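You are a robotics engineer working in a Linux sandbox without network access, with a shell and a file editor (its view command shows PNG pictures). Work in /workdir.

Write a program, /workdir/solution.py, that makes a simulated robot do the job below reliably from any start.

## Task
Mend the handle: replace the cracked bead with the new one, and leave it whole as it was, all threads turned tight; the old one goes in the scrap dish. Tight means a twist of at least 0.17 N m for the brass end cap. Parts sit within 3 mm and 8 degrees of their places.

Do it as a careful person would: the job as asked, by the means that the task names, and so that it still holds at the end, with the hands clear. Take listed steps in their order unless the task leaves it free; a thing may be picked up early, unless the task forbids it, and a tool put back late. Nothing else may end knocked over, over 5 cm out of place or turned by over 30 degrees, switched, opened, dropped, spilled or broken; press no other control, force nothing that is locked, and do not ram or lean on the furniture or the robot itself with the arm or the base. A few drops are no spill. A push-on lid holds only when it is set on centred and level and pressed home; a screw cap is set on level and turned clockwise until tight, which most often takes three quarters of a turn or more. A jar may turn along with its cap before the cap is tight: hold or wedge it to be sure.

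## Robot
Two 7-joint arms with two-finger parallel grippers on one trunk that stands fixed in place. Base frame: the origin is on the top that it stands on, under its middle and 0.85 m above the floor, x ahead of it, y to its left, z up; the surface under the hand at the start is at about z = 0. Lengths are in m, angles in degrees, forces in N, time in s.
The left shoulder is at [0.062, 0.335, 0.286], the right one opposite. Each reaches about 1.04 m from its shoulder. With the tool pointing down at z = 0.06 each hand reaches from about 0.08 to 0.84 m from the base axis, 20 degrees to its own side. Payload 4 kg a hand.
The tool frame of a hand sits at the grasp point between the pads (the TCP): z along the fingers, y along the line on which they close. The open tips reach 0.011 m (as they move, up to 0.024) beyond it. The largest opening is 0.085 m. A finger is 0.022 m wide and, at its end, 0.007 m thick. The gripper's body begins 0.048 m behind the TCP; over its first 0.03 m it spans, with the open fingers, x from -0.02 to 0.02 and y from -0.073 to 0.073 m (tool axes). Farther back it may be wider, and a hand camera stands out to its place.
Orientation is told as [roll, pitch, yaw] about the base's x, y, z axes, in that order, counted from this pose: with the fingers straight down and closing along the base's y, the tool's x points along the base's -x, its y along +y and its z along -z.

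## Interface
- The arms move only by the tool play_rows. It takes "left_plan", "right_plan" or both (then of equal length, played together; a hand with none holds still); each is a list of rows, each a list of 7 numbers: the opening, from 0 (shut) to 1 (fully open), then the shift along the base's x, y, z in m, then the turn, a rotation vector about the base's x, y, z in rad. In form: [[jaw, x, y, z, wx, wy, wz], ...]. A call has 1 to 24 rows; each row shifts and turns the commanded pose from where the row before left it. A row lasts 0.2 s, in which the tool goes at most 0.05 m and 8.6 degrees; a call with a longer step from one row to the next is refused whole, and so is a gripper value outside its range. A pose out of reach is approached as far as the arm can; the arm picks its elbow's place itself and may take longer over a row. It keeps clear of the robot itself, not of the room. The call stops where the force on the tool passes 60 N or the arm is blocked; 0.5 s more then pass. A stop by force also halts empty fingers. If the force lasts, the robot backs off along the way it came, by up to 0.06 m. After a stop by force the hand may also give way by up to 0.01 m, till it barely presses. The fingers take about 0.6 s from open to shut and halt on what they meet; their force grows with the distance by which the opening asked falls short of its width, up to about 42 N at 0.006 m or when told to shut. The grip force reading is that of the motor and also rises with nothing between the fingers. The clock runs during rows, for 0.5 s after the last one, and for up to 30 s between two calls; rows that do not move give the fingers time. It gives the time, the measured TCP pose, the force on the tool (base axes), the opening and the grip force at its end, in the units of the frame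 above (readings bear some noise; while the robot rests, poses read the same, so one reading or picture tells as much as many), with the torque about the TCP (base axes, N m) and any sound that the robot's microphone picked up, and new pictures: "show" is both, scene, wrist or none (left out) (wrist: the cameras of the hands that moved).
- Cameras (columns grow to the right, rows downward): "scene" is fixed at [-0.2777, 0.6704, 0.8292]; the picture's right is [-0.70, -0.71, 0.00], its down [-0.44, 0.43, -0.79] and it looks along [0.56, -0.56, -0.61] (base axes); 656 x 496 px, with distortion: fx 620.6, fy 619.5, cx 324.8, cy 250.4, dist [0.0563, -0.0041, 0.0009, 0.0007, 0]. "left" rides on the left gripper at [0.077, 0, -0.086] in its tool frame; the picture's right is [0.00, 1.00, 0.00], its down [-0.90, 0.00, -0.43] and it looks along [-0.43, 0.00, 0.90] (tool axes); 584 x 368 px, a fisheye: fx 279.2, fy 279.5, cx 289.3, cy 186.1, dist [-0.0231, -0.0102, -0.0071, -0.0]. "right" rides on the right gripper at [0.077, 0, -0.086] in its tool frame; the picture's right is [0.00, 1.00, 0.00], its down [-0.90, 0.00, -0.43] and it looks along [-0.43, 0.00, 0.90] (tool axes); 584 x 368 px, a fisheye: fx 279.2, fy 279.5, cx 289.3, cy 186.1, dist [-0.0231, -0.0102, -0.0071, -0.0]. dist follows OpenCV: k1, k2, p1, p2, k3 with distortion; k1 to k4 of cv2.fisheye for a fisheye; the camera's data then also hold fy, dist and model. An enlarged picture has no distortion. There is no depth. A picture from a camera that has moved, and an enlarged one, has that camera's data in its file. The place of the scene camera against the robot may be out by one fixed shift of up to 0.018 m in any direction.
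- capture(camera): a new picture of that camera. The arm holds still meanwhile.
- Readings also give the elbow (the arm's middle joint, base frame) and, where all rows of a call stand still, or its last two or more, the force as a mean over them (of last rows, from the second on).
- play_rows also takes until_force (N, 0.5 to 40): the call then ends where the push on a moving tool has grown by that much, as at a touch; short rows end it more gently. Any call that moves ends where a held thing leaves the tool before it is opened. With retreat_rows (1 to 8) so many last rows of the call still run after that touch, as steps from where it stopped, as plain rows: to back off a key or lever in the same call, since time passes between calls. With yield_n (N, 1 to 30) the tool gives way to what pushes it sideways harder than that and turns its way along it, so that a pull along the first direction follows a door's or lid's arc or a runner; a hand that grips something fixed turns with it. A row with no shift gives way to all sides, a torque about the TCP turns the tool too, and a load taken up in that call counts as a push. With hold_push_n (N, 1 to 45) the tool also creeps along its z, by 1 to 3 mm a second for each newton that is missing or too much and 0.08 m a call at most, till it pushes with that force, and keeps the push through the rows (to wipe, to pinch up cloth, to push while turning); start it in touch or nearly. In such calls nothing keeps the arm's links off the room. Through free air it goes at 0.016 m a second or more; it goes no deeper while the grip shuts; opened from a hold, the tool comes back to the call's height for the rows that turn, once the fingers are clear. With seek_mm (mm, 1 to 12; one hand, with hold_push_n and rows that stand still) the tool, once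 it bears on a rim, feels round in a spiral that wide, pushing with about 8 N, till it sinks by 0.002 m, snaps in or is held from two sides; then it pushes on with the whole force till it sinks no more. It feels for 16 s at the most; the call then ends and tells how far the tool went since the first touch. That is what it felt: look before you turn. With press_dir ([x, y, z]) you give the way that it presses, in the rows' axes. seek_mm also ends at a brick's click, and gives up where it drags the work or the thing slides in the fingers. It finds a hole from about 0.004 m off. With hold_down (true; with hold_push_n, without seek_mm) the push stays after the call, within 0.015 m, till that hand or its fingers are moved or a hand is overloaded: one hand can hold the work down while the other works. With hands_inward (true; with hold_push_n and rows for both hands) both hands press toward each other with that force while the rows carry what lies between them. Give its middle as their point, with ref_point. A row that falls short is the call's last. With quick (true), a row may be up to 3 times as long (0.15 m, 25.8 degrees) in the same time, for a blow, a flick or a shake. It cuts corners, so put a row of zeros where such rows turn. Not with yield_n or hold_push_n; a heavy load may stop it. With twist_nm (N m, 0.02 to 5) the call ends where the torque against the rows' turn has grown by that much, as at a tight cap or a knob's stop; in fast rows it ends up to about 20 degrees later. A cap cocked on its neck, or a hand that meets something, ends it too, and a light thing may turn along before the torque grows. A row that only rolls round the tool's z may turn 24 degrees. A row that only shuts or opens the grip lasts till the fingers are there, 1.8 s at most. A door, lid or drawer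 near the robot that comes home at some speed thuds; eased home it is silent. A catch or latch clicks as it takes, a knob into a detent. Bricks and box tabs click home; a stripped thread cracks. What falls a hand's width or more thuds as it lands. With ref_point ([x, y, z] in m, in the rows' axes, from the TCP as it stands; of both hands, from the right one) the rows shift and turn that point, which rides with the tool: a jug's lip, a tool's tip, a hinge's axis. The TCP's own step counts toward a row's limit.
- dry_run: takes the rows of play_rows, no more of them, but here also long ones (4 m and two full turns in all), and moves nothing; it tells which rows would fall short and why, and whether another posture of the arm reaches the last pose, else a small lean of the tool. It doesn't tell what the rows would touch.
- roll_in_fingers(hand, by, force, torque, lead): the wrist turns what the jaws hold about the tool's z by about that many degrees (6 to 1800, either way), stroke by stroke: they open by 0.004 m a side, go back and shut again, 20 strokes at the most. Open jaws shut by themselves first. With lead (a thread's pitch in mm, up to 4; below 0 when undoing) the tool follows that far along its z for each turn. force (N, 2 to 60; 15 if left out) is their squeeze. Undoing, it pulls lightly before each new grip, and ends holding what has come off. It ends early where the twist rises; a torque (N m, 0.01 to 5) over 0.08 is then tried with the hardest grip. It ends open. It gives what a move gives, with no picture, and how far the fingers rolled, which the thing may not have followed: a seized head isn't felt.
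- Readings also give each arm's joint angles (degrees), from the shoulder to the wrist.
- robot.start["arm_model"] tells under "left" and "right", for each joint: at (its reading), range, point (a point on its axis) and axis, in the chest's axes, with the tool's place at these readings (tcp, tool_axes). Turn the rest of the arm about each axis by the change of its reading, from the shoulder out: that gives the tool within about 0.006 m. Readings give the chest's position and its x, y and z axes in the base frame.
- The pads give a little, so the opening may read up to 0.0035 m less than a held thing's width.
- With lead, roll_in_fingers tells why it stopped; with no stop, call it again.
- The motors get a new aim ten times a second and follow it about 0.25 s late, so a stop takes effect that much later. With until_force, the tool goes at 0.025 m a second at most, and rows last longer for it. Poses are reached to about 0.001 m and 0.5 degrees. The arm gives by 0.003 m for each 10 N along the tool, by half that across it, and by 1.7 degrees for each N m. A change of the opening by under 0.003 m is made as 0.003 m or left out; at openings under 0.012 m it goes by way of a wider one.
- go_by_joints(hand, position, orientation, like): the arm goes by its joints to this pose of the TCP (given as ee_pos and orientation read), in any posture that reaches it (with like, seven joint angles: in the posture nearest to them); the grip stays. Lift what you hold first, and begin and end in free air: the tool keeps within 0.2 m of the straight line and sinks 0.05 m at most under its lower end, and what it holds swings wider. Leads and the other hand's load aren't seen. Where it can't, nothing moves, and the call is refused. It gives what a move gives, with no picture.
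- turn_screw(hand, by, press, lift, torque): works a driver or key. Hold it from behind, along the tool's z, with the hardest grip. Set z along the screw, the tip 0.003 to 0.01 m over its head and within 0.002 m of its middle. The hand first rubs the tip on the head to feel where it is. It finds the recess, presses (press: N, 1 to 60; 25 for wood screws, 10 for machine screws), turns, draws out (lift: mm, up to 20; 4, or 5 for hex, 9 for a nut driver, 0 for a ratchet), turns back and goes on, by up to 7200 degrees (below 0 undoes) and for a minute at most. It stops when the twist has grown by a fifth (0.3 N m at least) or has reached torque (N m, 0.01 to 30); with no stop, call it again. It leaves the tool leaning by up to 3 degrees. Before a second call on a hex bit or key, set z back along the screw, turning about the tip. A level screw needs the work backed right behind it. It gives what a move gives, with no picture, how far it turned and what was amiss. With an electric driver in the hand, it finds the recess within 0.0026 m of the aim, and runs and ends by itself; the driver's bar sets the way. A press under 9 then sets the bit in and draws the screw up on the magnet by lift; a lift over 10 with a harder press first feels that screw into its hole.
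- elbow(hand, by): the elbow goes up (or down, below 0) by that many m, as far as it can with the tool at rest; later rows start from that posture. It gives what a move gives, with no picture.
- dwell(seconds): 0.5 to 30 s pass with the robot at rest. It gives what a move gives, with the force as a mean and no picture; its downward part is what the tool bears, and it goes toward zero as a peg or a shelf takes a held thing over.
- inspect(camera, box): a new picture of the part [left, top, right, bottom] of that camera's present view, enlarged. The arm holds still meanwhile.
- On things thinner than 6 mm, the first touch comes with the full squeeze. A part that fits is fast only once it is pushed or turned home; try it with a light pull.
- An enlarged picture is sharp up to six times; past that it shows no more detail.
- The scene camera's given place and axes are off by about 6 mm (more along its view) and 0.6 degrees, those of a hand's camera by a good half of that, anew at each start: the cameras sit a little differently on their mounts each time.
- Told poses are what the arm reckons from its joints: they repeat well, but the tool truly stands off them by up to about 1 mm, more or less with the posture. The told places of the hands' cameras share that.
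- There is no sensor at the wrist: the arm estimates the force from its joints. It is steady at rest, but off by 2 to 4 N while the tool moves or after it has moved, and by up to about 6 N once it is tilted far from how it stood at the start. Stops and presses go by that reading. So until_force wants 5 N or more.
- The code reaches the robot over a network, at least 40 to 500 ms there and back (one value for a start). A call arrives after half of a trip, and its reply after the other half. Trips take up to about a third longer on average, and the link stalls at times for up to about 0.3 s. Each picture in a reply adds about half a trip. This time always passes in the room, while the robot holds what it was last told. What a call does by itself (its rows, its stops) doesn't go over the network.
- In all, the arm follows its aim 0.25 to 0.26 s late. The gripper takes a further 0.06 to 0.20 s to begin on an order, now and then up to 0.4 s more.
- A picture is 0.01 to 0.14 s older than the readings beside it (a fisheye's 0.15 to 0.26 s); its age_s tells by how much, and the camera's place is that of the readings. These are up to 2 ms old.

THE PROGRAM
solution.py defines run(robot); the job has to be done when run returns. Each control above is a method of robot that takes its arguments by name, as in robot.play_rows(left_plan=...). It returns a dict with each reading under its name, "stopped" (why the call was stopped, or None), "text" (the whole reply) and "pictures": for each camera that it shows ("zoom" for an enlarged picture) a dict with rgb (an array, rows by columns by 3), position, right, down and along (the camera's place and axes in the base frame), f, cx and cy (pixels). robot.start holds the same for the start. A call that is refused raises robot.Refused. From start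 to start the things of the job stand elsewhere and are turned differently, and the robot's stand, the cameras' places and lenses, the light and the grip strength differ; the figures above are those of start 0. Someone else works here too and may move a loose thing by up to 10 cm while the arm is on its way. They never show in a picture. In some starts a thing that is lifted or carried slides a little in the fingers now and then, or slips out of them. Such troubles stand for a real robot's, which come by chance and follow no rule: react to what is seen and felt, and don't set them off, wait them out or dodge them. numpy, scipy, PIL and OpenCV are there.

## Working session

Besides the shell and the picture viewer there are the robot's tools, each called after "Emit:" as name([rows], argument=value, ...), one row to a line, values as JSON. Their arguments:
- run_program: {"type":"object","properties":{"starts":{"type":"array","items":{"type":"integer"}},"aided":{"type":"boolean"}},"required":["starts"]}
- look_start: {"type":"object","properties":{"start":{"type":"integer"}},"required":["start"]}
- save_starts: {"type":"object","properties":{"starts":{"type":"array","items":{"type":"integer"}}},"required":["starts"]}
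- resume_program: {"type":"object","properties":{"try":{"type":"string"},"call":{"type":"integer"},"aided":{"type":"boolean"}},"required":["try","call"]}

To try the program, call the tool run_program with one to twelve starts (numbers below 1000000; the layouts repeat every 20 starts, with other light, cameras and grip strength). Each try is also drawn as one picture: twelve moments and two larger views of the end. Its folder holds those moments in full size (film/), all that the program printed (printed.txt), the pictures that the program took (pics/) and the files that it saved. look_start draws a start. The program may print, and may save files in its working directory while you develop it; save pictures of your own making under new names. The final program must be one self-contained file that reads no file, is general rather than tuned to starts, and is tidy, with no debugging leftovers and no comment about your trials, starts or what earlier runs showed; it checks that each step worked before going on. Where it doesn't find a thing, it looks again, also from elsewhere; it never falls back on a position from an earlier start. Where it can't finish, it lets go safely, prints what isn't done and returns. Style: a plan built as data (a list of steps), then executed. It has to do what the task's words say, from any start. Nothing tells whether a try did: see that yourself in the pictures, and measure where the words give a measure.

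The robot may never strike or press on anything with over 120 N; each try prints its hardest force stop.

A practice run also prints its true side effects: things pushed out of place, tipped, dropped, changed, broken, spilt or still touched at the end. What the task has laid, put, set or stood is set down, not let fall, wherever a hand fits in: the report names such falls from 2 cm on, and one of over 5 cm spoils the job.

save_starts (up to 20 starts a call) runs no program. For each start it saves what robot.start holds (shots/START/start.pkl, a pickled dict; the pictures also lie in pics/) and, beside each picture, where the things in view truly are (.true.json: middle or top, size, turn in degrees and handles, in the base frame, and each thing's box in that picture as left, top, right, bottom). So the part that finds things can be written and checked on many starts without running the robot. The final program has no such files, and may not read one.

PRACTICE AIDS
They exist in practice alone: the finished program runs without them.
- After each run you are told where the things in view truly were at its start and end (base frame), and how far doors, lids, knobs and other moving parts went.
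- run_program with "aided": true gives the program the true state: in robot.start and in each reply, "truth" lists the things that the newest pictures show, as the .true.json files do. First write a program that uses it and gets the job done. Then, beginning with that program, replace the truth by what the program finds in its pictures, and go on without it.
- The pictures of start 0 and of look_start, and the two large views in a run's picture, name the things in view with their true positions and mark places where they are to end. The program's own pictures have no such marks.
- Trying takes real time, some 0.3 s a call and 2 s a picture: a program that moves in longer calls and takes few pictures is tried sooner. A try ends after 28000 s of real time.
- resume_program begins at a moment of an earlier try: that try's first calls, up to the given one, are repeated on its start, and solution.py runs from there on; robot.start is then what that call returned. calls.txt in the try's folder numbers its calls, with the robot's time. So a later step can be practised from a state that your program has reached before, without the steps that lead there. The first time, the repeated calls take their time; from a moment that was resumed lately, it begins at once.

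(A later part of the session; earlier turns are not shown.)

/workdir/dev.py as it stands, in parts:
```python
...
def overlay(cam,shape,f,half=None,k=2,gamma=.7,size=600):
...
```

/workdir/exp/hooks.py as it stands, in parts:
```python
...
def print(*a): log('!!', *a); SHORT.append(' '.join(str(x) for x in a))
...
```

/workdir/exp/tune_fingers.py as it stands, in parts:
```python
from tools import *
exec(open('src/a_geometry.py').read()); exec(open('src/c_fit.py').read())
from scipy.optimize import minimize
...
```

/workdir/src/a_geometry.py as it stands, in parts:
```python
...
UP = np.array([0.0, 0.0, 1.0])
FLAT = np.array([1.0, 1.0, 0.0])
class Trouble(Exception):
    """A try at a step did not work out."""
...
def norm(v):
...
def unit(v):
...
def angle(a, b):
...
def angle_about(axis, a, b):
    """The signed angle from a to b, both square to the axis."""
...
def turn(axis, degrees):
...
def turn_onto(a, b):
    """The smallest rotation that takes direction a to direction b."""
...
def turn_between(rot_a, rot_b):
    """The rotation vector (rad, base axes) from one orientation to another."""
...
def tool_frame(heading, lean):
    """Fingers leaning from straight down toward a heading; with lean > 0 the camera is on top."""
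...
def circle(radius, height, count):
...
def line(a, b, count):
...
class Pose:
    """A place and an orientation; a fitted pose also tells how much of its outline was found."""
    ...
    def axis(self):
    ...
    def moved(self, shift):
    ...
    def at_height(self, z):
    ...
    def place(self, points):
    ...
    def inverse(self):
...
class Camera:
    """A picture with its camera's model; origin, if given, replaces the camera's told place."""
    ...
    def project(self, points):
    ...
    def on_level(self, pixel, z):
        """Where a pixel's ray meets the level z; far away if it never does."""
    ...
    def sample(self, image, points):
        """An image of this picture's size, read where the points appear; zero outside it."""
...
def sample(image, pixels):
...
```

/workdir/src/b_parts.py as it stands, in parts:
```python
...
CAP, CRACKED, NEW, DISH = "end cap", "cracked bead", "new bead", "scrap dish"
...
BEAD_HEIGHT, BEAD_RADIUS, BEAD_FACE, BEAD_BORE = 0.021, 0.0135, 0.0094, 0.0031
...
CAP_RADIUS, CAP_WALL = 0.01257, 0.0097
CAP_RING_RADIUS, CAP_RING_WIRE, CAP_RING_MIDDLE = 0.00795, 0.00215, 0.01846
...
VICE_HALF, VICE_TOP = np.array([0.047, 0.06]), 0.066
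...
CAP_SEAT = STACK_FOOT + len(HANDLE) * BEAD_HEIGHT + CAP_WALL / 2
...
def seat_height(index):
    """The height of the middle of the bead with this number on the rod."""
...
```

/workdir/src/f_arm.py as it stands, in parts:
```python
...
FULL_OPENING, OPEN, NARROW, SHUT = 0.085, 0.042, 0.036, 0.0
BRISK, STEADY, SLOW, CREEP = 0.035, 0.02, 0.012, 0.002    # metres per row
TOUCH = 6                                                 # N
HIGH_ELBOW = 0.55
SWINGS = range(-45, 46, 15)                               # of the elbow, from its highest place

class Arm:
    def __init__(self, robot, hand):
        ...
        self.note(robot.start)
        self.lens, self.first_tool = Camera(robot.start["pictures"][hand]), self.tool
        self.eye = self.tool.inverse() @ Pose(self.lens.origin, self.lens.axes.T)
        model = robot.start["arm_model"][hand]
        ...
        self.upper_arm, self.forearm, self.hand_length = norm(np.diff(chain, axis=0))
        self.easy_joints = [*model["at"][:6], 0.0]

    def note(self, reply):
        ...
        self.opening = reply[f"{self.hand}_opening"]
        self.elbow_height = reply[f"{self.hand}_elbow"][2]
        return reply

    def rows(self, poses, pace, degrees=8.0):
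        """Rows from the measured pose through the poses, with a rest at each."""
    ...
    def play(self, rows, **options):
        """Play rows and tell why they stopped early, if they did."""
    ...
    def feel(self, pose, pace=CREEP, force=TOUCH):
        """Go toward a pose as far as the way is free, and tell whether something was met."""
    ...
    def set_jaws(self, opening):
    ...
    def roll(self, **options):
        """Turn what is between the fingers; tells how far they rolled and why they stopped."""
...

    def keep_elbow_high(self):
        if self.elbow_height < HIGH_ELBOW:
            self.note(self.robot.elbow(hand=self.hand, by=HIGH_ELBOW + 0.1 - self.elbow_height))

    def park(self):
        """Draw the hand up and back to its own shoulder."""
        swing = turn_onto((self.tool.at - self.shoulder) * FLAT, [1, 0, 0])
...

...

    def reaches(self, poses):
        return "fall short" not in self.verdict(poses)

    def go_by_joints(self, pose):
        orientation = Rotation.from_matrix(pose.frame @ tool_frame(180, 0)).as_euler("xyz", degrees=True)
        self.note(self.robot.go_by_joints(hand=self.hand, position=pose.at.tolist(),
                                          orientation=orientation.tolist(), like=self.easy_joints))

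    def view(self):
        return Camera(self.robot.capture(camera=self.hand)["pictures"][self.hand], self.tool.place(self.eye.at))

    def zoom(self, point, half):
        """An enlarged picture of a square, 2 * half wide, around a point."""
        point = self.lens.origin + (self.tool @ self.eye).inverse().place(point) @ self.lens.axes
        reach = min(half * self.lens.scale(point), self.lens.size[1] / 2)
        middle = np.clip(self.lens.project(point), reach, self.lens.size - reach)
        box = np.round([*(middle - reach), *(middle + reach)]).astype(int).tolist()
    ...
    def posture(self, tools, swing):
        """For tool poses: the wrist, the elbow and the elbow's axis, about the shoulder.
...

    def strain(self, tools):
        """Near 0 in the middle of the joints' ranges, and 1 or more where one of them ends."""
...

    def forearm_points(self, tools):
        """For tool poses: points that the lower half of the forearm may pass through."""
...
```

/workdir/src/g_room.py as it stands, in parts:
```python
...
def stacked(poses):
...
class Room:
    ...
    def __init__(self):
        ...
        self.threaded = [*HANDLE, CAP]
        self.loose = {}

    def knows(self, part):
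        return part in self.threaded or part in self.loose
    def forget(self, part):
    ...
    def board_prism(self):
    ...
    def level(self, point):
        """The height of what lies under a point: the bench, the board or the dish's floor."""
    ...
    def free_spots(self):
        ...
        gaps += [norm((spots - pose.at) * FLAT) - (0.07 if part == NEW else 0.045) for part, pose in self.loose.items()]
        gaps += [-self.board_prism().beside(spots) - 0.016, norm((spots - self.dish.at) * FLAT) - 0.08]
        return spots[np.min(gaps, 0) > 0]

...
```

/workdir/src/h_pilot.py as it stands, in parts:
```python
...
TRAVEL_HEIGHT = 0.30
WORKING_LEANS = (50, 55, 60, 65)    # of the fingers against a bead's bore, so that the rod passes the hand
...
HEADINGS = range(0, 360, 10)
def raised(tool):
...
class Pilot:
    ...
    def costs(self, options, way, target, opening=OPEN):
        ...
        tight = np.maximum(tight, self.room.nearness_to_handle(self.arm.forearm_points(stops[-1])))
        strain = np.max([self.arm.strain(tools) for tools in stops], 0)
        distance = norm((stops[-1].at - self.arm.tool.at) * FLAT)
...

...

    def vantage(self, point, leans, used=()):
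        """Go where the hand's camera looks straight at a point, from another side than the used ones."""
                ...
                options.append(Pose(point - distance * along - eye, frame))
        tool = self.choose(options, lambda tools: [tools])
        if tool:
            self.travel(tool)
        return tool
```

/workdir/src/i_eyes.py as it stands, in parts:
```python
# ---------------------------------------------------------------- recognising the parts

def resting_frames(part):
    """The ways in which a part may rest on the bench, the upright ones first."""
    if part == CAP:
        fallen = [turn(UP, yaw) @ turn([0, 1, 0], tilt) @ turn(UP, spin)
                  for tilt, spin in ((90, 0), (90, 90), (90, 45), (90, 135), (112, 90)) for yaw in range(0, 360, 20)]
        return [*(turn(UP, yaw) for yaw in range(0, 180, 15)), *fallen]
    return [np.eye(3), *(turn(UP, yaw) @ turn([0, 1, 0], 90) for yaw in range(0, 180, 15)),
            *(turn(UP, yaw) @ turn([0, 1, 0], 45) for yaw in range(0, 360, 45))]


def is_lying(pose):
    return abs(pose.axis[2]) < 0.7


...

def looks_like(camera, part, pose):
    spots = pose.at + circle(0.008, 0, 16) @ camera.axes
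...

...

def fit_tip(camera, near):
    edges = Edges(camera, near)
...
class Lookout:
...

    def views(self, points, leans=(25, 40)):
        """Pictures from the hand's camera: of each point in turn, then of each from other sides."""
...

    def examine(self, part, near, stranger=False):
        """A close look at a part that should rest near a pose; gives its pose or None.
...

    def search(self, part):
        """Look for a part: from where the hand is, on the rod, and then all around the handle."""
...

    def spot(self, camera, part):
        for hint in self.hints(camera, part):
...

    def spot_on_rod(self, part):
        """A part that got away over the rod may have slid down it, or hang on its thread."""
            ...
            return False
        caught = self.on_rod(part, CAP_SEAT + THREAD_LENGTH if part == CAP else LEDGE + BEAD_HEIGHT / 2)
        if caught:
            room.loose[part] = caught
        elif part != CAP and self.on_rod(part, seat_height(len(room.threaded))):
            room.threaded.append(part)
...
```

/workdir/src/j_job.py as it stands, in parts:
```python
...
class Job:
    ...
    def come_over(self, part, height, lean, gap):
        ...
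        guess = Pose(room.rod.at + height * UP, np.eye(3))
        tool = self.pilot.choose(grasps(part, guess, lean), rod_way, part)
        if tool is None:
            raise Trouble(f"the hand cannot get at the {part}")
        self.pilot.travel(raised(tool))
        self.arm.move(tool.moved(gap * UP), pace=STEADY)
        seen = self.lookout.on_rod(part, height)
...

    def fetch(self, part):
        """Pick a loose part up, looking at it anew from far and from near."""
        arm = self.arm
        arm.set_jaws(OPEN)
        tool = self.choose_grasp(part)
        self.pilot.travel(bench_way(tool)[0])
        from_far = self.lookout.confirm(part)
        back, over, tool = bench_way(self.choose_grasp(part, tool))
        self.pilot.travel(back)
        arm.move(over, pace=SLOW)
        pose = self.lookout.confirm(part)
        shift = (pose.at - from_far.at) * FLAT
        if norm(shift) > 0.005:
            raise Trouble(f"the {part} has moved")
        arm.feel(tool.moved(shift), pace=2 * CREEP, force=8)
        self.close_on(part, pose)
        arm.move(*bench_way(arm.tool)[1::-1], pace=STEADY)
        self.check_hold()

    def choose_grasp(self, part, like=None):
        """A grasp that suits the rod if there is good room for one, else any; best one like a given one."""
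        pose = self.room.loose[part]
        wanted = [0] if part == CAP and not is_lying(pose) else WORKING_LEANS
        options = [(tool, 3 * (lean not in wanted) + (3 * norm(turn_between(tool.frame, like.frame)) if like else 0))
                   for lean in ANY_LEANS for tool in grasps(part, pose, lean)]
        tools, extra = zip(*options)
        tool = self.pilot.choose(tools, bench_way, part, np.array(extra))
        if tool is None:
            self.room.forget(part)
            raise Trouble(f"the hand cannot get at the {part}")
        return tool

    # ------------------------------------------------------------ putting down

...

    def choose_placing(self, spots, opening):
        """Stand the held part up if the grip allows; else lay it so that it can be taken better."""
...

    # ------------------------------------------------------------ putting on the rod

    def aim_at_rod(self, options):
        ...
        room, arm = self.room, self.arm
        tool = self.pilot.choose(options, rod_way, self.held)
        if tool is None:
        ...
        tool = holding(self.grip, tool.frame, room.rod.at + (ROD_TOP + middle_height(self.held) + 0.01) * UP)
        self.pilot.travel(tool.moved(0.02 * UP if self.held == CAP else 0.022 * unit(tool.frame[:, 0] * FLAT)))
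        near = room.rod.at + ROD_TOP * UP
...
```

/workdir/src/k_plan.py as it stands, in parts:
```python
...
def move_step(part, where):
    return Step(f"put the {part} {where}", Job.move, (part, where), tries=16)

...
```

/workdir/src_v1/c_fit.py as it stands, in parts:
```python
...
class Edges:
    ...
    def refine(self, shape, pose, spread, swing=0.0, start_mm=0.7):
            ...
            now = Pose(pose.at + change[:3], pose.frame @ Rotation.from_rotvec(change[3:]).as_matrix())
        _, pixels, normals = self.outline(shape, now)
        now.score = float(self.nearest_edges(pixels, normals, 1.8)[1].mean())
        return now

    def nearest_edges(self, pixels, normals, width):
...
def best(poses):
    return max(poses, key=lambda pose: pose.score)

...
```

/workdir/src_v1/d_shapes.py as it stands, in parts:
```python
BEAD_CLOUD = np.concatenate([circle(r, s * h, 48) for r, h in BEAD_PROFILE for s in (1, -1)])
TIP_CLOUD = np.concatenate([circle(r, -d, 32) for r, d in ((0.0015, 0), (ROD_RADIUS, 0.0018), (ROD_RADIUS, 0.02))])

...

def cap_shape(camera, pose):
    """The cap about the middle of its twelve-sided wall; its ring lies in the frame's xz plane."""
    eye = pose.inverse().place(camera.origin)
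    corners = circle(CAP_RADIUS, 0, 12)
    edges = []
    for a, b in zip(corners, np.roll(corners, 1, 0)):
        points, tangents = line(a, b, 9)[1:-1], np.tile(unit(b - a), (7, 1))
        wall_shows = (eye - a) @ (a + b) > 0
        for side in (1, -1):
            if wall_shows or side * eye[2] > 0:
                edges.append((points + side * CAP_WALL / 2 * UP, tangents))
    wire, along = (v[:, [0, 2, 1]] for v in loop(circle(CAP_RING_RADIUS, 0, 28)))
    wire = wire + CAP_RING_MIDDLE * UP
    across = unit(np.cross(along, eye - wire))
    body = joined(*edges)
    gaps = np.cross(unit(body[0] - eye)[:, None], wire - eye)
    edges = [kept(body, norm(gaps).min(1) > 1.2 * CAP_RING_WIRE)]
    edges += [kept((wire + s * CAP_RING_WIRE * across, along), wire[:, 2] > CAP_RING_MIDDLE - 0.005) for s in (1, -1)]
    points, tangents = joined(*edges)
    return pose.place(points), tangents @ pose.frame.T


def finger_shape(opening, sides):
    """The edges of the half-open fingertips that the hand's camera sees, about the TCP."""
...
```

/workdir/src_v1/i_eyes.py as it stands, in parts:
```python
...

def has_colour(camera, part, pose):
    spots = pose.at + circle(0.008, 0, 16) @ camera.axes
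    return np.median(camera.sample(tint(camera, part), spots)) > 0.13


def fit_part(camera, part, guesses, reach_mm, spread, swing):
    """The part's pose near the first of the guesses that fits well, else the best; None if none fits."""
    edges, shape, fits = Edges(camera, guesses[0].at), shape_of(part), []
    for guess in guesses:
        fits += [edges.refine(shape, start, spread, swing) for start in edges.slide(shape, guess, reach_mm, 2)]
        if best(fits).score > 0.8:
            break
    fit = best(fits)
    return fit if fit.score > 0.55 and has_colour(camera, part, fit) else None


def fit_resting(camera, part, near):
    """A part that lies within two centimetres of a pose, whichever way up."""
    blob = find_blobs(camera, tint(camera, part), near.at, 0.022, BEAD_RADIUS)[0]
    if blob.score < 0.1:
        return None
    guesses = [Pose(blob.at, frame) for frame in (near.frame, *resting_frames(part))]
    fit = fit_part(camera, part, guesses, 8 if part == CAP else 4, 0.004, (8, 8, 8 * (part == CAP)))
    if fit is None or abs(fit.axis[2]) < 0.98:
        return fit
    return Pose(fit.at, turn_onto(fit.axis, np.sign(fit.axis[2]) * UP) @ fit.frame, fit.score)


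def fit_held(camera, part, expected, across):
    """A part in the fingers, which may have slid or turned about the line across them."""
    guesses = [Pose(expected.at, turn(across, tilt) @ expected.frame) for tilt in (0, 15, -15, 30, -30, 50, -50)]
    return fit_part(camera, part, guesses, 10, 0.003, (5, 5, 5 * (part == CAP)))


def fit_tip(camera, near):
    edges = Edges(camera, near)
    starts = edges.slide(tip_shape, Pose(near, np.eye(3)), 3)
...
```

```bash
cd /workdir; cp -r src src_v2; python3 - <<'E'
import re
p='src/d_shapes.py'; s=open(p).read()
a=s.index('def cap_shape'); b=s.index('def finger_shape')
s=s[:a]+'''def cap_shape(camera, pose):
    """The cap about the middle of its twelve-sided wall; its ring lies in the frame's xz plane."""
    eye = pose.inverse().place(camera.origin)
    points, tangents = silhouette(camera, pose.place(CAP_CLOUD), 84)
    edges = [(pose.inverse().place(points), tangents @ pose.frame)]
    corners = circle(CAP_RADIUS, 0, 12)
    for a, b in zip(corners, np.roll(corners, 1, 0)):
        outward = unit(a + b)
        for side, face in ((UP, outward + 1.7 * UP), (-UP, -UP)):
            rim = line(a, b, 9)[1:-1] + side * CAP_WALL / 2
            if min((eye - rim[0]) @ outward, (eye - rim[0]) @ face) > 0:
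                edges.append((rim, np.tile(unit(b - a), (7, 1))))
    wire, along = (v[:, [0, 2, 1]] for v in loop(circle(CAP_RING_RADIUS, 0, 40)))
    wire = wire + CAP_RING_MIDDLE * UP
    across = unit(np.cross(along, eye - wire))
    edges += [kept((wire + s * CAP_RING_WIRE * across, along), wire[:, 2] > CAP_RING_MIDDLE - 0.005) for s in (1, -1)]
    edges = joined(*edges)
    off_wire = norm(np.cross(unit(edges[0] - eye)[:, None], wire - eye)).min(1)
    points, tangents = kept(edges, off_wire > 0.95 * CAP_RING_WIRE)
    return pose.place(points), tangents @ pose.frame.T


'''+s[b:]
s=s.replace('TIP_CLOUD =','CAP_CLOUD = np.concatenate([*(circle(CAP_RADIUS, s * CAP_WALL / 2, 12) for s in (1, -1)), circle(0.003, 0.0104, 12)])\nTIP_CLOUD =')
open(p,'w').write(s)
p='src/c_fit.py'; s=open(p).read()
s=s.replace('''        _, pixels, normals = self.outline(shape, now)
        now.score = float(self.nearest_edges(pixels, normals, 1.8)[1].mean())
        return now
''','''        return self.scored(shape, now)

    def scored(self, shape, pose, width=1.8):
        _, pixels, normals = self.outline(shape, pose)
        return Pose(pose.at, pose.frame, float(self.nearest_edges(pixels, normals, width)[1].mean()))
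''')
open(p,'w').write(s)
E
cat > exp/v3.py <<'E'
exec(open('dev.py').read())
import time
def fit_part2(camera, part, guesses, reach_mm, spread, swing):
    edges, shape, fits = Edges(camera, guesses[0].at), cap_shape if part == CAP else bead_shape, []
    swing = (swing, swing, 8 * (part == CAP))
    for guess in guesses:
        fit = best(edges.refine(shape, start, spread, swing) for start in edges.slide(shape, guess, reach_mm, 2))
        if part == CAP:
            spun = best(edges.scored(shape, Pose(fit.at, fit.frame @ turn(UP, spin)), 3) for spin in range(0, 180, 6))
            fit = best([fit, edges.refine(shape, spun, spread, swing)])
        fits.append(fit)
        if fit.score > 0.78: break
    return best(fits),len(fits)
ims=[]
for s in (8,18,19,3):
  for d in fits(f'015_start{s}'):
    if d['part']!=CAP: continue
    g=d['guess']; t=d['truth'].get('brass end cap'); t0=time.time()
    if g.at[2]>.06: G=[g]; sp=(.003,.003,.001) if abs(g.at[2]-CAP_SEAT)<.005 else .003; sw=1 if abs(g.at[2]-CAP_SEAT)<.005 else 5
    else: G=[g,Pose(g.at,np.eye(3))]+[Pose(g.at,turn(UP,y)@turn([0,1,0],100)@turn(UP,45)) for y in range(0,360,30)]; sp=.004; sw=12
    f,n=fit_part2(d['cam'],CAP,G,9,sp,sw); o=d['fit']
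    print(s,d['n'],n,'%.1fs new %.2f'%(time.time()-t0,f.score),'tilt %.1f'%angle(f.axis,UP),'true',t['tilt'],'' if o is None else 'old %.2f d %s dang %.1f'%(o.score,(f.at-o.at)*1e3,angle(f.axis,o.axis)), 'err',(f.place(np.array([0,0,.0118]))-t['centre'])*1e3)
    if s==8 and len(ims)<12 and d['n']>40: ims.append(overlay(d['cam'],cap_shape,f,0.03,k=2,size=380))
sheet(ims,4,'view/a.png')
E
python3 - < exp/v3.py
```

```text
8 23 1 0.2s new 0.86 tilt 0.2 true 0 old 0.87 d [ 0.02  0.01 -0.05] dang 0.1 err [ 0.43  0.3  -0.19]
8 37 1 0.2s new 0.79 tilt 1.1 true 1 old 0.82 d [ 0.01 -0.01 -0.02] dang 0.1 err [-0.23 -0.13  0.47]
8 43 14 1.8s new 0.63 tilt 99.5 true 98  err [ 3.12  1.21 -7.56]
8 48 1 0.2s new 0.45 tilt 0.3 true 98  err [ 83.52  82.3  213.47]
8 55 14 1.6s new 0.72 tilt 96.4 true 98  err [ 3.21 -1.   -3.58]
8 61 14 1.6s new 0.64 tilt 93.8 true 98  err [-0.4  -0.48 -4.55]
8 67 14 1.6s new 0.77 tilt 96.4 true 98 old 0.63 d [-0.6  -2.1  -3.71] dang 1.3 err [ 2.57 -0.79 -3.44]
8 347 14 2.1s new 0.70 tilt 95.1 true 98  err [ 0.63  0.18 -0.34]
8 352 14 1.9s new 0.74 tilt 99.0 true 98  err [ 0.28 -0.93 -1.38]
8 357 1 0.2s new 0.45 tilt 0.5 true 98  err [ 83.26  83.42 213.13]
8 364 14 1.7s new 0.59 tilt 99.1 true 98  err [ 1.42  0.89 -4.39]
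8 370 14 1.6s new 0.72 tilt 96.7 true 98 old 0.57 d [-0.69 -1.64 -2.44] dang 3.5 err [ 1.24 -1.65 -5.8 ]
8 376 14 2.1s new 0.67 tilt 100.0 true 98  err [ 0.5  -1.07 -1.61]
8 381 14 1.7s new 0.67 tilt 95.7 true 98 old 0.59 d [ 1.21 -0.86 -3.69] dang 4.8 err [ 0.55 -0.4  -3.3 ]
8 386 14 2.0s new 0.76 tilt 95.1 true 98 old 0.57 d [-0.12 -0.3  -1.17] dang 1.0 err [ 0.23 -0.15 -0.64]
8 391 14 1.9s new 0.73 tilt 96.7 true 98 old 0.58 d [-0.02 -0.46 -0.43] dang 1.9 err [ 0.13  0.17 -0.24]
8 399 1 0.2s new 0.72 tilt 90.2 true 93 old 0.68 d [ 0.33 -0.08 -0.81] dang 0.4 err [-0.14 -0.25 -0.29]
8 404 14 2.1s new 0.75 tilt 98.0 true 98 old 0.72 d [ 0.9  -0.75 -4.19] dang 2.5 err [0.74 0.26 0.6 ]
8 410 1 0.1s new 0.87 tilt 96.6 true 98 old 0.82 d [-0.01 -0.02 -0.  ] dang 0.1 err [ 1.21 -0.44  0.22]
8 415 1 0.1s new 0.86 tilt 97.7 true 98 old 0.82 d [-0.94  0.16  0.51] dang 0.2 err [ 0.18 -0.19  0.49]
8 427 1 0.2s new 0.88 tilt 0.6 true 0 old 0.83 d [-0.01  0.02  0.01] dang 0.2 err [0.69 0.35 0.56]
8 432 1 0.2s new 0.84 tilt 0.3 true 0 old 0.66 d [ 3.89  2.44 -5.25] dang 0.3 err [-0.43  0.65  0.22]
8 442 1 0.1s new 0.88 tilt 0.8 true 0 old 0.86 d [ 0.18 -0.06  0.74] dang 0.8 err [-0.05  0.67  0.39]
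8 447 1 0.1s new 0.89 tilt 1.5 true 0 old 0.89 d [0.04 0.   0.67] dang 1.5 err [-0.14  0.93  0.32]
8 455 14 1.7s new 0.45 tilt 4.4 true 113 old 0.76 d [ 6.44 10.13 -4.71] dang 115.6 err [-0.19  3.82 10.63]
8 464 1 0.1s new 0.79 tilt 111.3 true 113 old 0.79 d [1.16 0.83 1.28] dang 0.0 err [0.55 1.39 0.56]
8 469 1 0.1s new 0.82 tilt 111.6 true 113 old 0.84 d [0.45 0.4  0.36] dang 0.2 err [ 0.3   1.17 -0.41]
8 477 1 0.2s new 0.83 tilt 90.8 true 91 old 0.86 d [-0.06 -0.04 -0.04] dang 0.1 err [-0.4   0.51 -0.46]
8 482 14 1.9s new 0.77 tilt 88.0 true 90 old 0.80 d [-0.04 -0.07 -0.25] dang 0.2 err [-0.46  0.66  0.73]
8 488 1 0.1s new 0.88 tilt 89.6 true 90 old 0.89 d [-0.32 -0.25 -0.39] dang 0.1 err [-0.32  0.45  0.26]
8 493 1 0.1s new 0.84 tilt 89.9 true 90 old 0.85 d [-0.81 -0.78 -0.63] dang 0.1 err [-0.6   0.31 -0.04]
8 502 1 0.2s new 0.79 tilt 1.1 true 1 old 0.78 d [-0.07  0.03 -0.27] dang 0.2 err [-0.09 -0.46 -0.49]
8 507 1 0.1s new 0.87 tilt 0.4 true 0 old 0.89 d [-0.04 -0.01 -0.12] dang 0.4 err [ 0.27  0.47 -0.47]
8 513 1 0.1s new 0.83 tilt 1.5 true 0 old 0.86 d [-0.   -0.    0.15] dang 1.5 err [ 0.93  0.26 -0.21]
8 518 1 0.1s new 0.91 tilt 0.7 true 0 old 0.89 d [-0.05 -0.06  0.9 ] dang 0.7 err [0.44 0.13 0.55]
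8 526 1 0.1s new 0.84 tilt 0.6 true 0 old 0.84 d [-0.01 -0.02  0.05] dang 0.4 err [-0.08 -0.4   0.55]
8 531 1 0.1s new 0.87 tilt 0.4 true 0 old 0.83 d [ 0.13 -0.    0.46] dang 0.4 err [ 0.52 -0.24  0.11]
18 36 1 0.1s new 0.90 tilt 0.6 true 0 old 0.88 d [ 0.02  0.01 -0.03] dang 0.2 err [ 0.01 -0.56 -0.73]
18 47 1 0.2s new 0.85 tilt 0.8 true 0 old 0.86 d [ 0.01  0.01 -0.02] dang 0.0 err [ 0.45  0.08 -0.27]
18 52 1 0.1s new 0.87 tilt 0.5 true 0 old 0.88 d [ 0.03  0.03 -0.14] dang 0.5 err [ 0.54 -0.44 -0.49]
18 362 1 0.1s new 0.87 tilt 0.3 true 0 old 0.86 d [-0.01  0.01 -0.  ] dang 0.3 err [ 0.71 -0.55 -0.35]
18 367 1 0.1s new 0.85 tilt 0.6 true 0 old 0.84 d [-0.14 -0.09  0.23] dang 0.6 err [ 0.52  0.02 -0.12]
18 375 1 0.2s new 0.77 tilt 0.2 true 0 old 0.78 d [-0.01 -0.02  0.04] dang 0.0 err [-0.42  0.01 -0.48]
18 385 1 0.1s new 0.91 tilt 0.2 true 0 old 0.88 d [-0.02  0.02 -0.07] dang 0.0 err [-0.24 -0.34 -0.85]
19 23 1 0.1s new 0.88 tilt 0.1 true 0 old 0.90 d [ 0.1  -0.   -0.23] dang 0.1 err [-0.38  0.16 -0.36]
19 37 1 0.2s new 0.81 tilt 0.8 true 1 old 0.85 d [ 0.    0.03 -0.01] dang 0.1 err [-0.07  0.1  -0.35]
19 42 1 0.1s new 0.89 tilt 0.1 true 0 old 0.84 d [-0.07 -0.    0.18] dang 0.1 err [-0.27  0.02 -0.17]
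19 294 1 0.1s new 0.86 tilt 0.0 true 0 old 0.81 d [ 0.02  0.   -0.09] dang 0.0 err [-0.2  -0.25 -0.44]
19 299 1 0.1s new 0.88 tilt 0.3 true 0 old 0.91 d [-0.16  0.01  0.25] dang 0.3 err [-0.09  0.01 -0.1 ]
19 307 1 0.2s new 0.82 tilt 1.0 true 1 old 0.85 d [ 0.01 -0.01 -0.01] dang 0.0 err [-0.83 -0.01  0.1 ]
19 317 1 0.1s new 0.87 tilt 0.2 true 0 old 0.85 d [ 0.01 -0.   -0.  ] dang 0.0 err [-0.01  0.13 -0.09]
3 23 1 0.1s new 0.87 tilt 0.1 true 0 old 0.89 d [ 0.05  0.01 -0.13] dang 0.1 err [ 0.2  -0.01 -0.22]
3 37 1 0.2s new 0.80 tilt 1.3 true 1 old 0.82 d [ 0.02 -0.01 -0.02] dang 0.1 err [ 0.4  -0.44  0.17]
3 42 1 0.1s new 0.85 tilt 0.1 true 0 old 0.80 d [-0.2  -0.05  0.54] dang 0.1 err [-0.03 -0.56  0.19]
3 294 1 0.1s new 0.86 tilt 0.3 true 0 old 0.83 d [-0.12  0.01  0.3 ] dang 0.3 err [-0.28 -0.1  -0.05]
3 299 1 0.1s new 0.85 tilt 0.2 true 0 old 0.88 d [-0.13 -0.01  0.2 ] dang 0.2 err [-0.03 -0.18 -0.15]
3 307 1 0.2s new 0.79 tilt 0.3 true 0 old 0.83 d [ 0.03 -0.02 -0.03] dang 0.0 err [ 0.38  0.17 -0.16]
3 317 1 0.1s new 0.85 tilt 0.2 true 0 old 0.81 d [ 0.02  0.02 -0.04] dang 0.1 err [-0.4   0.22 -0.08]
```

View /workdir/view/a.png

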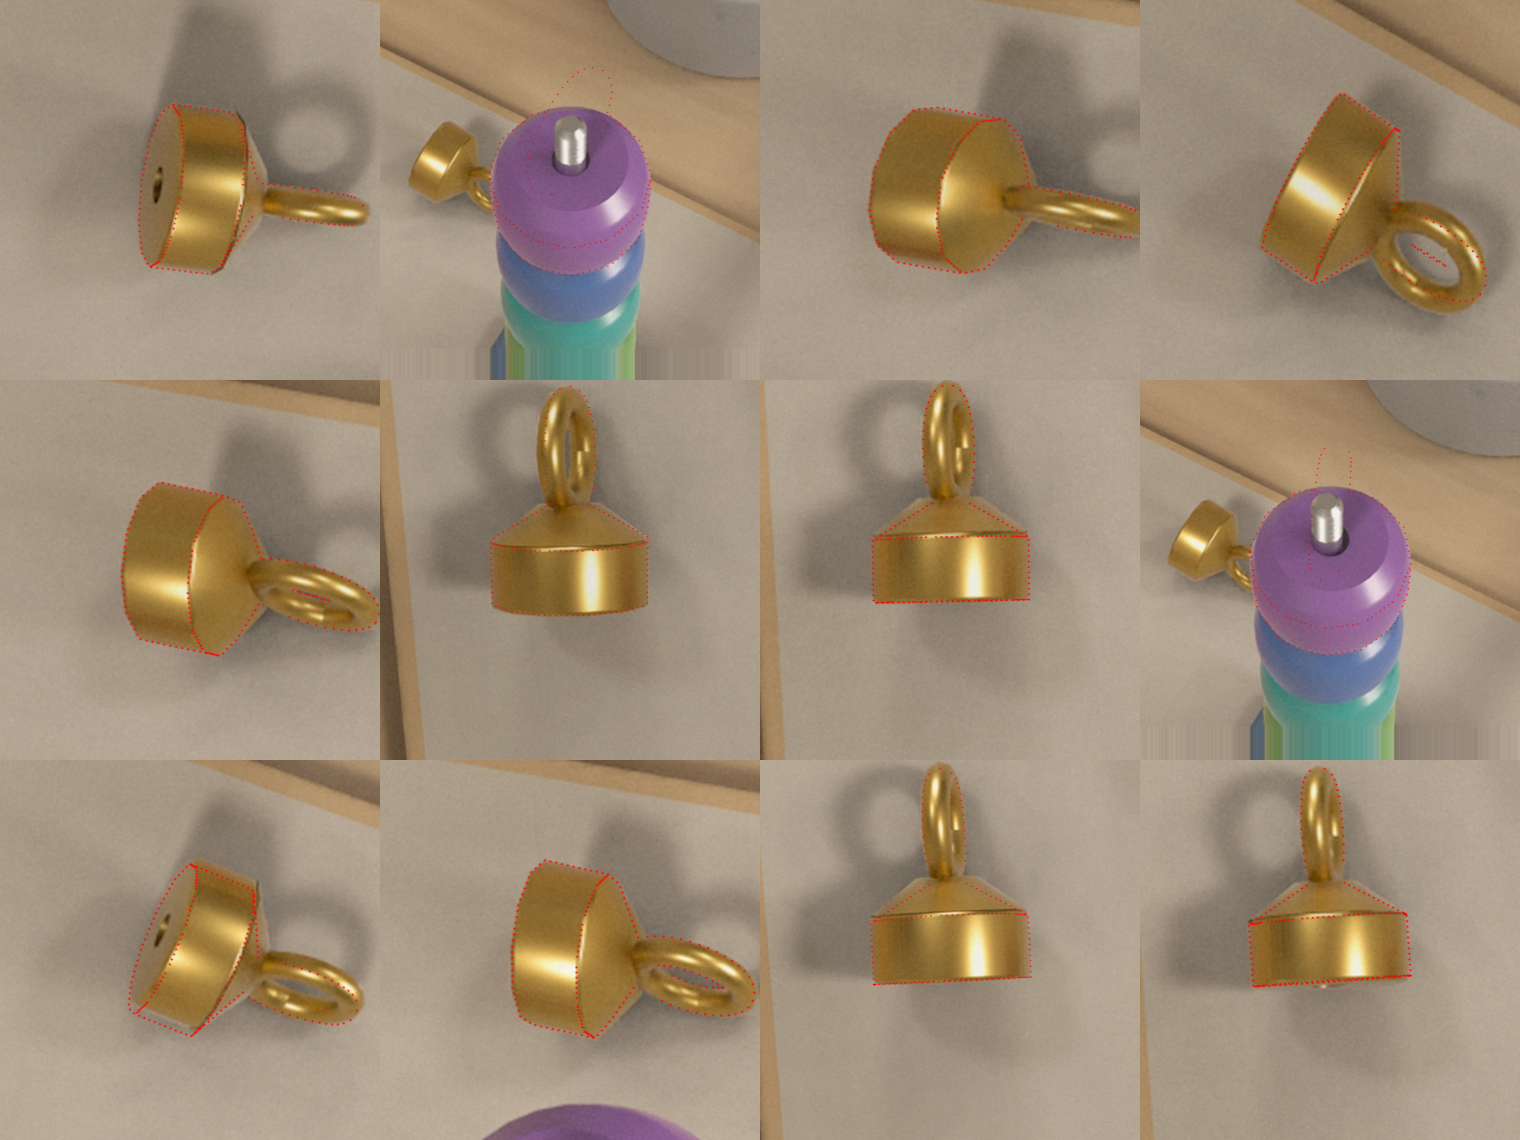

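```bash
cd /workdir; python3 - <<'E'
def sub(p,a,b,n=1):
    s=open(p).read(); assert s.count(a)>=1,(p,a); open(p,'w').write(s.replace(a,b) if n==0 else s.replace(a,b,n))
def between(p,a,b,new):
    s=open(p).read(); i=s.index(a); j=s.index(b,i) if b else len(s); open(p,'w').write(s[:i]+new+s[j:])
sub('src/d_shapes.py','circle(0.003, 0.0104, 12)','circle(0.0046, 0.0104, 12)')
sub('src/d_shapes.py','outward + 1.7 * UP','outward + 1.44 * UP')
p='src/i_eyes.py'
between(p,'def resting_frames','def is_lying','''def resting_frames(part):
    """The ways in which a part may rest on the bench, the upright one first."""
    if part == CAP:
        fallen = [turn([0, 1, 0], tilt) @ turn(UP, spin) for tilt, spin in ((95, 0), (90, 90), (112, 90))]
        return [np.eye(3), *(turn(UP, yaw) @ frame for frame in fallen for yaw in range(0, 360, 20))]
    return [np.eye(3), *(turn(UP, yaw) @ turn([0, 1, 0], 90) for yaw in range(0, 180, 15)),
            *(turn(UP, yaw) @ turn([0, 1, 0], 45) for yaw in range(0, 360, 45))]


''')
between(p,'def looks_like','def fit_tip','''def has_colour(camera, part, pose):
    return np.median(camera.sample(tint(camera, part), pose.at + circle(0.008, 0, 16) @ camera.axes)) > 0.13


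def fit_part(camera, part, guesses, reach_mm, spread, swing):
    """The part's pose near the first of the guesses that fits well, else the best; None if none fits."""
    edges, shape, fits = Edges(camera, guesses[0].at), cap_shape if part == CAP else bead_shape, []
    swing = (swing, swing, 8 * (part == CAP))
    for guess in guesses:
        fit = best(edges.refine(shape, start, spread, swing) for start in edges.slide(shape, guess, reach_mm, 2))
        if part == CAP:
            spun = best(edges.scored(shape, Pose(fit.at, fit.frame @ turn(UP, spin)), 3) for spin in range(-90, 90, 6))
            fit = best([fit, edges.refine(shape, spun, spread, swing)])
        fits.append(fit)
        if fit.score > WELL_FITTED:
            break
    return best(fits) if best(fits).score > (0.55 if part == CAP else 0.45) else None


def fit_fallen(camera, part, near):
    """A part that rests within two centimetres of a point, whichever way up."""
    blob = find_blobs(camera, tint(camera, part), near, 0.022, BEAD_RADIUS)[0]
    if blob.score < 0.1:
        return None
    guesses = [Pose(blob.at - 0.004 * (part == CAP) * frame[:, 2], frame) for frame in resting_frames(part)]
    fit = fit_part(camera, part, guesses, 9 if part == CAP else 4, 0.004, 8)
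    return fit if fit and fit.score > 0.55 and has_colour(camera, part, fit) else None


def fit_held(camera, part, expected, across):
    """A part in the fingers, which may have slid, or turned about the line across them."""
    guesses = [Pose(expected.at, turn(across, tilt) @ expected.frame) for tilt in (0, 15, -15, 30, -30, 50, -50)]
    return fit_part(camera, part, guesses, 10, 0.003, 5)


''')
sub(p,'# ---------------------------------------------------------------- recognising the parts\n','# ---------------------------------------------------------------- recognising the parts\n\nWELL_FITTED = 0.75\n\n')
between(p,'    def examine(','    def search(','''    def settle(self, camera, part, pose):
        """Record a loose part, set level and onto what lies under it if the picture allows that."""
        if abs(pose.axis[2]) > 0.98:
            pose.frame = turn_onto(pose.axis, np.sign(pose.axis[2]) * UP) @ pose.frame
        height = self.room.level(pose.at) + middle_height(part, is_lying(pose))
        if abs(height - pose.at[2]) < 0.0015 + 0.15 * norm(pose.at - camera.origin) ** 2:
            pose.at = camera.on_level(camera.project(pose.at), height)
        self.room.loose[part] = pose
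        return pose

    def confirm(self, part):
        """Correct the record of a loose part by a close look, or strike it out."""
        known = self.room.loose.pop(part)
        camera = self.arm.zoom(known.at, 0.038)
        pose = fit_part(camera, part, [known], 5, 0.004, 8)
        if pose is None or pose.score < WELL_FITTED:
            pose = best([pose, fit_fallen(camera, part, known.at)])
        if pose is None:
            raise Trouble(f"the {part} is not where it was thought to be")
        return self.settle(camera, part, pose)

    def on_rod(self, part, height, expected=True):
        """The pose of a part that sits on the rod at a given height, or None."""
        at, is_cap = self.room.rod.at + height * UP, part == CAP
        camera = self.arm.zoom(at + 0.003 * UP, 0.035 if is_cap else 0.024)
        pose = fit_part(camera, part, [Pose(at, np.eye(3))], 9 if is_cap else 5, (0.003, 0.003, 0.001), 1)
        if pose and abs(pose.at[2] - height) < 0.006 and (expected or has_colour(camera, part, pose)):
            return pose
        return None

''')
between(p,'    def spot(','    def spot_on_rod','''    def spot(self, view, part):
        """Look closer at a view's hints; the two like-coloured beads are told apart by the cracks."""
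        for hint in self.hints(view, part):
            camera = self.arm.zoom(hint.at, 0.038)
            on_vice = view.on_level(view.project(hint.at), VICE_TOP + BEAD_HEIGHT / 2)
            places = [hint.at, on_vice] if norm((on_vice - self.room.rod.at) * FLAT) < 0.07 else [hint.at]
            pose = best(fit_fallen(camera, part, place) for place in places)
            if pose and (part not in (CRACKED, NEW) or (cracked_share(camera, pose) > 0.012) == (part == CRACKED)):
                self.settle(camera, part, pose)
                return True
        return False

''')
sub(p,'LEDGE + BEAD_HEIGHT / 2)','LEDGE + BEAD_HEIGHT / 2, expected=False)')
sub(p,'seat_height(len(room.threaded))):','seat_height(len(room.threaded)), expected=False):')
sub('src/c_fit.py','''    return max(poses, key=lambda pose: pose.score)''','''    return max(filter(None, poses), key=lambda pose: pose.score, default=None)''')

p='src/f_arm.py'
sub(p,'HIGH_ELBOW = 0.55\n','')
sub(p,'''        self.lens, self.first_tool = Camera(robot.start["pictures"][hand]), self.tool
''','''        self.lens = Camera(robot.start["pictures"][hand])
''')
sub(p,'''        self.easy_joints = [*model["at"][:6], 0.0]
''','')
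sub(p,'''        self.elbow_height = reply[f"{self.hand}_elbow"][2]
''','''        self.elbow_height = reply[f"{self.hand}_elbow"][2]
        self.hand_roll = reply[f"{self.hand}_joint angles"][6]
''')
between(p,'    def keep_elbow_high','    def park','''    def keep_elbow_high(self):
        drop = (self.shoulder + self.posture(self.tool, 0)[1])[2] - self.elbow_height
        if drop > 0.05:
            self.note(self.robot.elbow(hand=self.hand, by=min(drop, 0.4)))

''')
between(p,'    def reaches','    def view','''    def reaches(self, poses):
        return "fall short" not in self.verdict(poses)

    def has_posture_for(self, pose):
        verdict = self.verdict([pose])
        return "fall short" not in verdict or "another posture" in verdict

    def go_by_joints(self, pose):
        """Go to a pose in the posture that has the elbow high and the wrist unwound."""
        wrist, elbow, _ = self.posture(pose, 0)
        like = [angle_about(UP, wrist * FLAT, [1, 0, 0]), 90 - angle(elbow, wrist * FLAT), 0, *self.ease(pose)[1]]
        orientation = Rotation.from_matrix(pose.frame @ tool_frame(180, 0)).as_euler("xyz", degrees=True)
        self.note(self.robot.go_by_joints(hand=self.hand, position=pose.at.tolist(),
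                                          orientation=orientation.tolist(), like=np.array(like).tolist()))

''')
between(p,'    def strain','    def forearm_points','''    def ease(self, tools):
        """For tool poses: the strain and the joints of the easiest posture.

        The strain is near 0 in the middle of the joints' ranges, and 1 or more where one of them ends.
        """
        joints = np.array([self.joints(tools, swing) for swing in SWINGS])
        share = (joints - [80, 0, 65, 0]) / [58, 150, 46, 168]
        strain = (np.sum(0.15 * share ** 2 + share ** 12, -1).T + (np.array(SWINGS) / 70) ** 2).T
        return strain.min(0), np.take_along_axis(joints, np.argmin(strain, 0)[None, ..., None], 0)[0]

''')

p='src/h_pilot.py'
between(p,'        strain = np.max(','    def vantage','''        strain = np.max([self.arm.ease(tools)[0] for tools in stops], 0)
        distance = norm((stops[-1].at - self.arm.tool.at) * FLAT)
        twist = angle(stops[0].axis, self.arm.tool.axis) + np.abs(self.arm.ease(stops[0])[1][:, 3] - self.arm.hand_roll)
        return np.where(tight < 1.15, strain + 3 * tight ** 2 + risk / 0.03 + distance / 0.4 + twist / 200, np.inf)

    def approach(self, options, way, target=None, extra=0.0, opening=OPEN):
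        """Bring the hand over the way in to the easiest of these tool poses; gives that pose, or None."""
        if not options:
            return None
        costs, tools = self.costs(options, way, target, opening) + extra, stacked(options)
        for _ in range(8):
            if costs.min() > 30:
                break
            tool = options[np.argmin(costs)]
            if self.arm.has_posture_for(tool) and self.travel(way(tool)[0]) and self.arm.reaches(way(tool)):
                return tool
            costs += 16 * (norm(tools.at - tool.at) + 0.1 * norm(turn_between(tool.frame, tools.frame)) < 0.06)
        return None

    def legs(self, first, last):
        """A way in short legs: the fingers tip over directly, and roll in the sense that the wrist allows."""
        tip, tip_axis = angle(first.axis, last.axis), np.cross(first.axis, last.axis)
        least = angle_about(last.axis, turn(tip_axis, tip) @ first.frame[:, 0], last.frame[:, 0])

        def way(roll, count):
            return [Pose(first.at + share * (last.at - first.at),
                         turn(tip_axis, share * tip) @ first.frame @ turn(UP, share * roll))
                    for share in np.linspace(0, 1, count + 1)]

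        wrist = np.unwrap(self.arm.joints(stacked(way(least, 24)), 0)[:, 3], period=360)
        missing = self.arm.ease(last)[1][3] - (self.arm.hand_roll + wrist[-1] - wrist[0])
        roll = least + 360 * round(missing / 360)
        return way(roll, int(np.hypot(tip, roll) / 50) + 1)[1:]

    def travel(self, goal):
        """Get over a goal with the elbow high, above the handle's top unless the goal is close by."""
        arm = self.arm
        if norm((goal.at - arm.tool.at) * FLAT) < 0.025 and norm(turn_between(arm.tool.frame, goal.frame)) < 0.3:
            return True
        if arm.tool.at[2] < TRAVEL_HEIGHT - 0.005:
            arm.move(raised(arm.tool))
        for pose in self.legs(arm.tool, raised(goal)):
            if not arm.reaches([pose]):
                return self.detour(raised(goal))
            arm.move(pose)
            arm.keep_elbow_high()
        return True

    def detour(self, goal):
        """Let the arm find its own way, which may sag, and so begins and ends higher."""
        self.arm.play(self.arm.rows([self.arm.tool.at_height(TRAVEL_HEIGHT + 0.06)], BRISK))
        try:
            self.arm.go_by_joints(goal.at_height(TRAVEL_HEIGHT + 0.06))
        except self.arm.robot.Refused:
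            return False
        return True

''')
sub(p,'''        tool = self.choose(options, lambda tools: [tools])
        if tool:
            self.travel(tool)
''','''        tool = self.approach(options, lambda tools: [tools])
        if tool:
            self.arm.move(tool)
''')

p='src/j_job.py'
sub(p,'''        tool = self.pilot.choose(grasps(part, guess, lean), rod_way, part)''','''        tool = self.pilot.approach(grasps(part, guess, lean), rod_way, part)''')
sub(p,'''        self.pilot.travel(raised(tool))
        self.arm.move(tool.moved(gap * UP), pace=STEADY)''','''        self.arm.move(tool.moved(gap * UP), pace=STEADY)''')
between(p,'    def fetch(','    # ------------------------------------------------------------ putting down','''    def fetch(self, part):
        """Pick a loose part up, looking at it anew from far and from near."""
        arm = self.arm
        arm.set_jaws(OPEN)
        tool = self.approach_part(part)
        from_far = self.lookout.confirm(part)
        tool = self.approach_part(part, tool)
        arm.move(bench_way(tool)[1], pace=SLOW)
        pose = self.lookout.confirm(part)
        shift = pose.at - from_far.at
        if norm(shift) > 0.006:
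            raise Trouble(f"the {part} has moved")
        arm.feel(tool.moved(shift * FLAT), pace=2 * CREEP, force=8)
        self.close_on(part, pose)
        arm.move(*bench_way(arm.tool)[1::-1], pace=STEADY)
        self.check_hold()

    def approach_part(self, part, like=None):
        """Line up for a grasp that suits the rod if there is room for one, else any; best one like a given one."""
        pose = self.room.loose[part]
        wanted = [0] if part == CAP and not is_lying(pose) else WORKING_LEANS
        options = [(tool, 5 * (lean not in wanted) + (3 * norm(turn_between(tool.frame, like.frame)) if like else 0))
                   for lean in ANY_LEANS for tool in grasps(part, pose, lean)]
        tools, extra = zip(*options)
        tool = self.pilot.approach(tools, bench_way, part, np.array(extra))
        if tool is None:
            self.room.forget(part)
            raise Trouble(f"the hand cannot get at the {part}")
        self.arm.move(bench_way(tool)[0])
        return tool

''')
between(p,'    def choose_placing','    # ------------------------------------------------------------ putting on the rod','''    def approach_spot(self, spots, opening):
        """Line up to stand the held part up if the grip allows, else to lay it so that it can be taken better."""
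        part = self.held
        for lying in (False, True):
            options = placings(part, self.grip, self.arm.tool.frame, spots, lying)
            to_regrasp = options and part != CRACKED and (lying or not self.grip_suits_rod())
            tool = self.pilot.approach(options, bench_way, part, self.regrasp_costs(options) if to_regrasp else 0, opening)
            if tool:
                self.arm.move(bench_way(tool)[0])
                return tool, lying
        raise Trouble(f"there is no room to put the {part} down")

    def regrasp_costs(self, placings):
        """For each way to put the held part down: how awkward the best grasp toward the rod would then be."""
        part, poses = self.held, [tool @ self.grip for tool in placings]
        if is_lying(poses[0]):
            ways = [[tool_frame(angle_about(UP, [1, 0, 0], end * pose.axis), -30) for pose in poses]
                    for end in ((1,) if part == CAP else (1, -1))]
        else:
            ways = [[tool_frame(heading, 0 if part == CAP else 52)] * len(poses) for heading in HEADINGS[::4]]
        return np.min([self.pilot.costs([Pose(pose.at - frame @ grip_point(part, frame), frame)
                                         for pose, frame in zip(poses, frames)], bench_way, part)
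                       for frames in ways], 0)

    def set_down(self, spots, opening):
        arm, part = self.arm, self.held
        grip = self.grip
        tool, lying = self.approach_spot(spots, opening)
        self.see_grip(arm.zoom(self.held_pose().at, 0.028))
        tool = holding(self.grip, tool.frame, tool.place(grip.at), lying)
        if arm.feel(bench_way(tool)[1], pace=0.005, force=10):
            self.room.taken.append(tool.place(self.grip.at))
            raise Trouble(f"something is in the way of the {part}")
        if not arm.feel(tool.moved(-0.014 * UP)):
            raise Trouble(f"the {part} found nothing to rest on")
        self.check_hold()
        self.room.loose[part] = self.held_pose()
        self.let_go(opening)
        arm.move(*bench_way(arm.tool)[1::-1], pace=STEADY)
        self.lookout.confirm(part)

''')
sub(p,'self.pilot.choose(options, rod_way, self.held)','self.pilot.approach(options, rod_way, self.held)')
sub(p,'self.pilot.travel(tool.moved(0.02 * UP if','arm.move(tool.moved(0.02 * UP if')
sub('src/k_plan.py','tries=16','tries=30')
p='src/g_room.py'
sub(p,'''        self.loose = {}
''','''        self.loose = {}
        self.taken = []    # spots where something unseen was in the way
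''')
sub(p,'''        gaps += [-self.board_prism()''','''        gaps += [norm((spots - point) * FLAT) - 0.06 for point in self.taken]
        gaps += [-self.board_prism()''')
E
grep -n "choose\b\|choose(" src/*.py; python3 -c "import numpy; print(numpy.__version__)"; cat exp/t3.py
```

```text
2.3.5
exec(open('exp/fake.py').read())
for s in (2,7,12,19,18):
    job=mkjob(s); room=job.room; print('start',s, room.loose[NEW].at*1e3); t0=time.time()
    cap=Pose(room.rod.at+CAP_SEAT*UP,np.eye(3)); tool=job.pilot.choose(grasps(CAP,cap,0),rod_way,CAP); show('cap',job,tool,CAP)
    take(job,CAP,cap,tool); put(job,room.free_spots())
    for part in HANDLE[:1:-1]:
        bead=Pose(room.rod.at+seat_height(room.threaded.index(part))*UP,np.eye(3))
        tool=job.pilot.choose(grasps(part,bead,52),rod_way,part)
        if part in(CRACKED,HANDLE[-1]): show('rod',job,tool,part)
        take(job,part,bead,tool)
        put(job,room.free_spots()) if part!=CRACKED else put(job,room.dish_spots(),NARROW)
    for _ in range(3):
        tool=job.choose_grasp(NEW); show('new',job,tool,NEW); take(job,NEW,room.loose[NEW],tool)
        if job.grip_suits_rod(): break
        put(job,room.free_spots())
    print('  time',round(time.time()-t0,1))
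```

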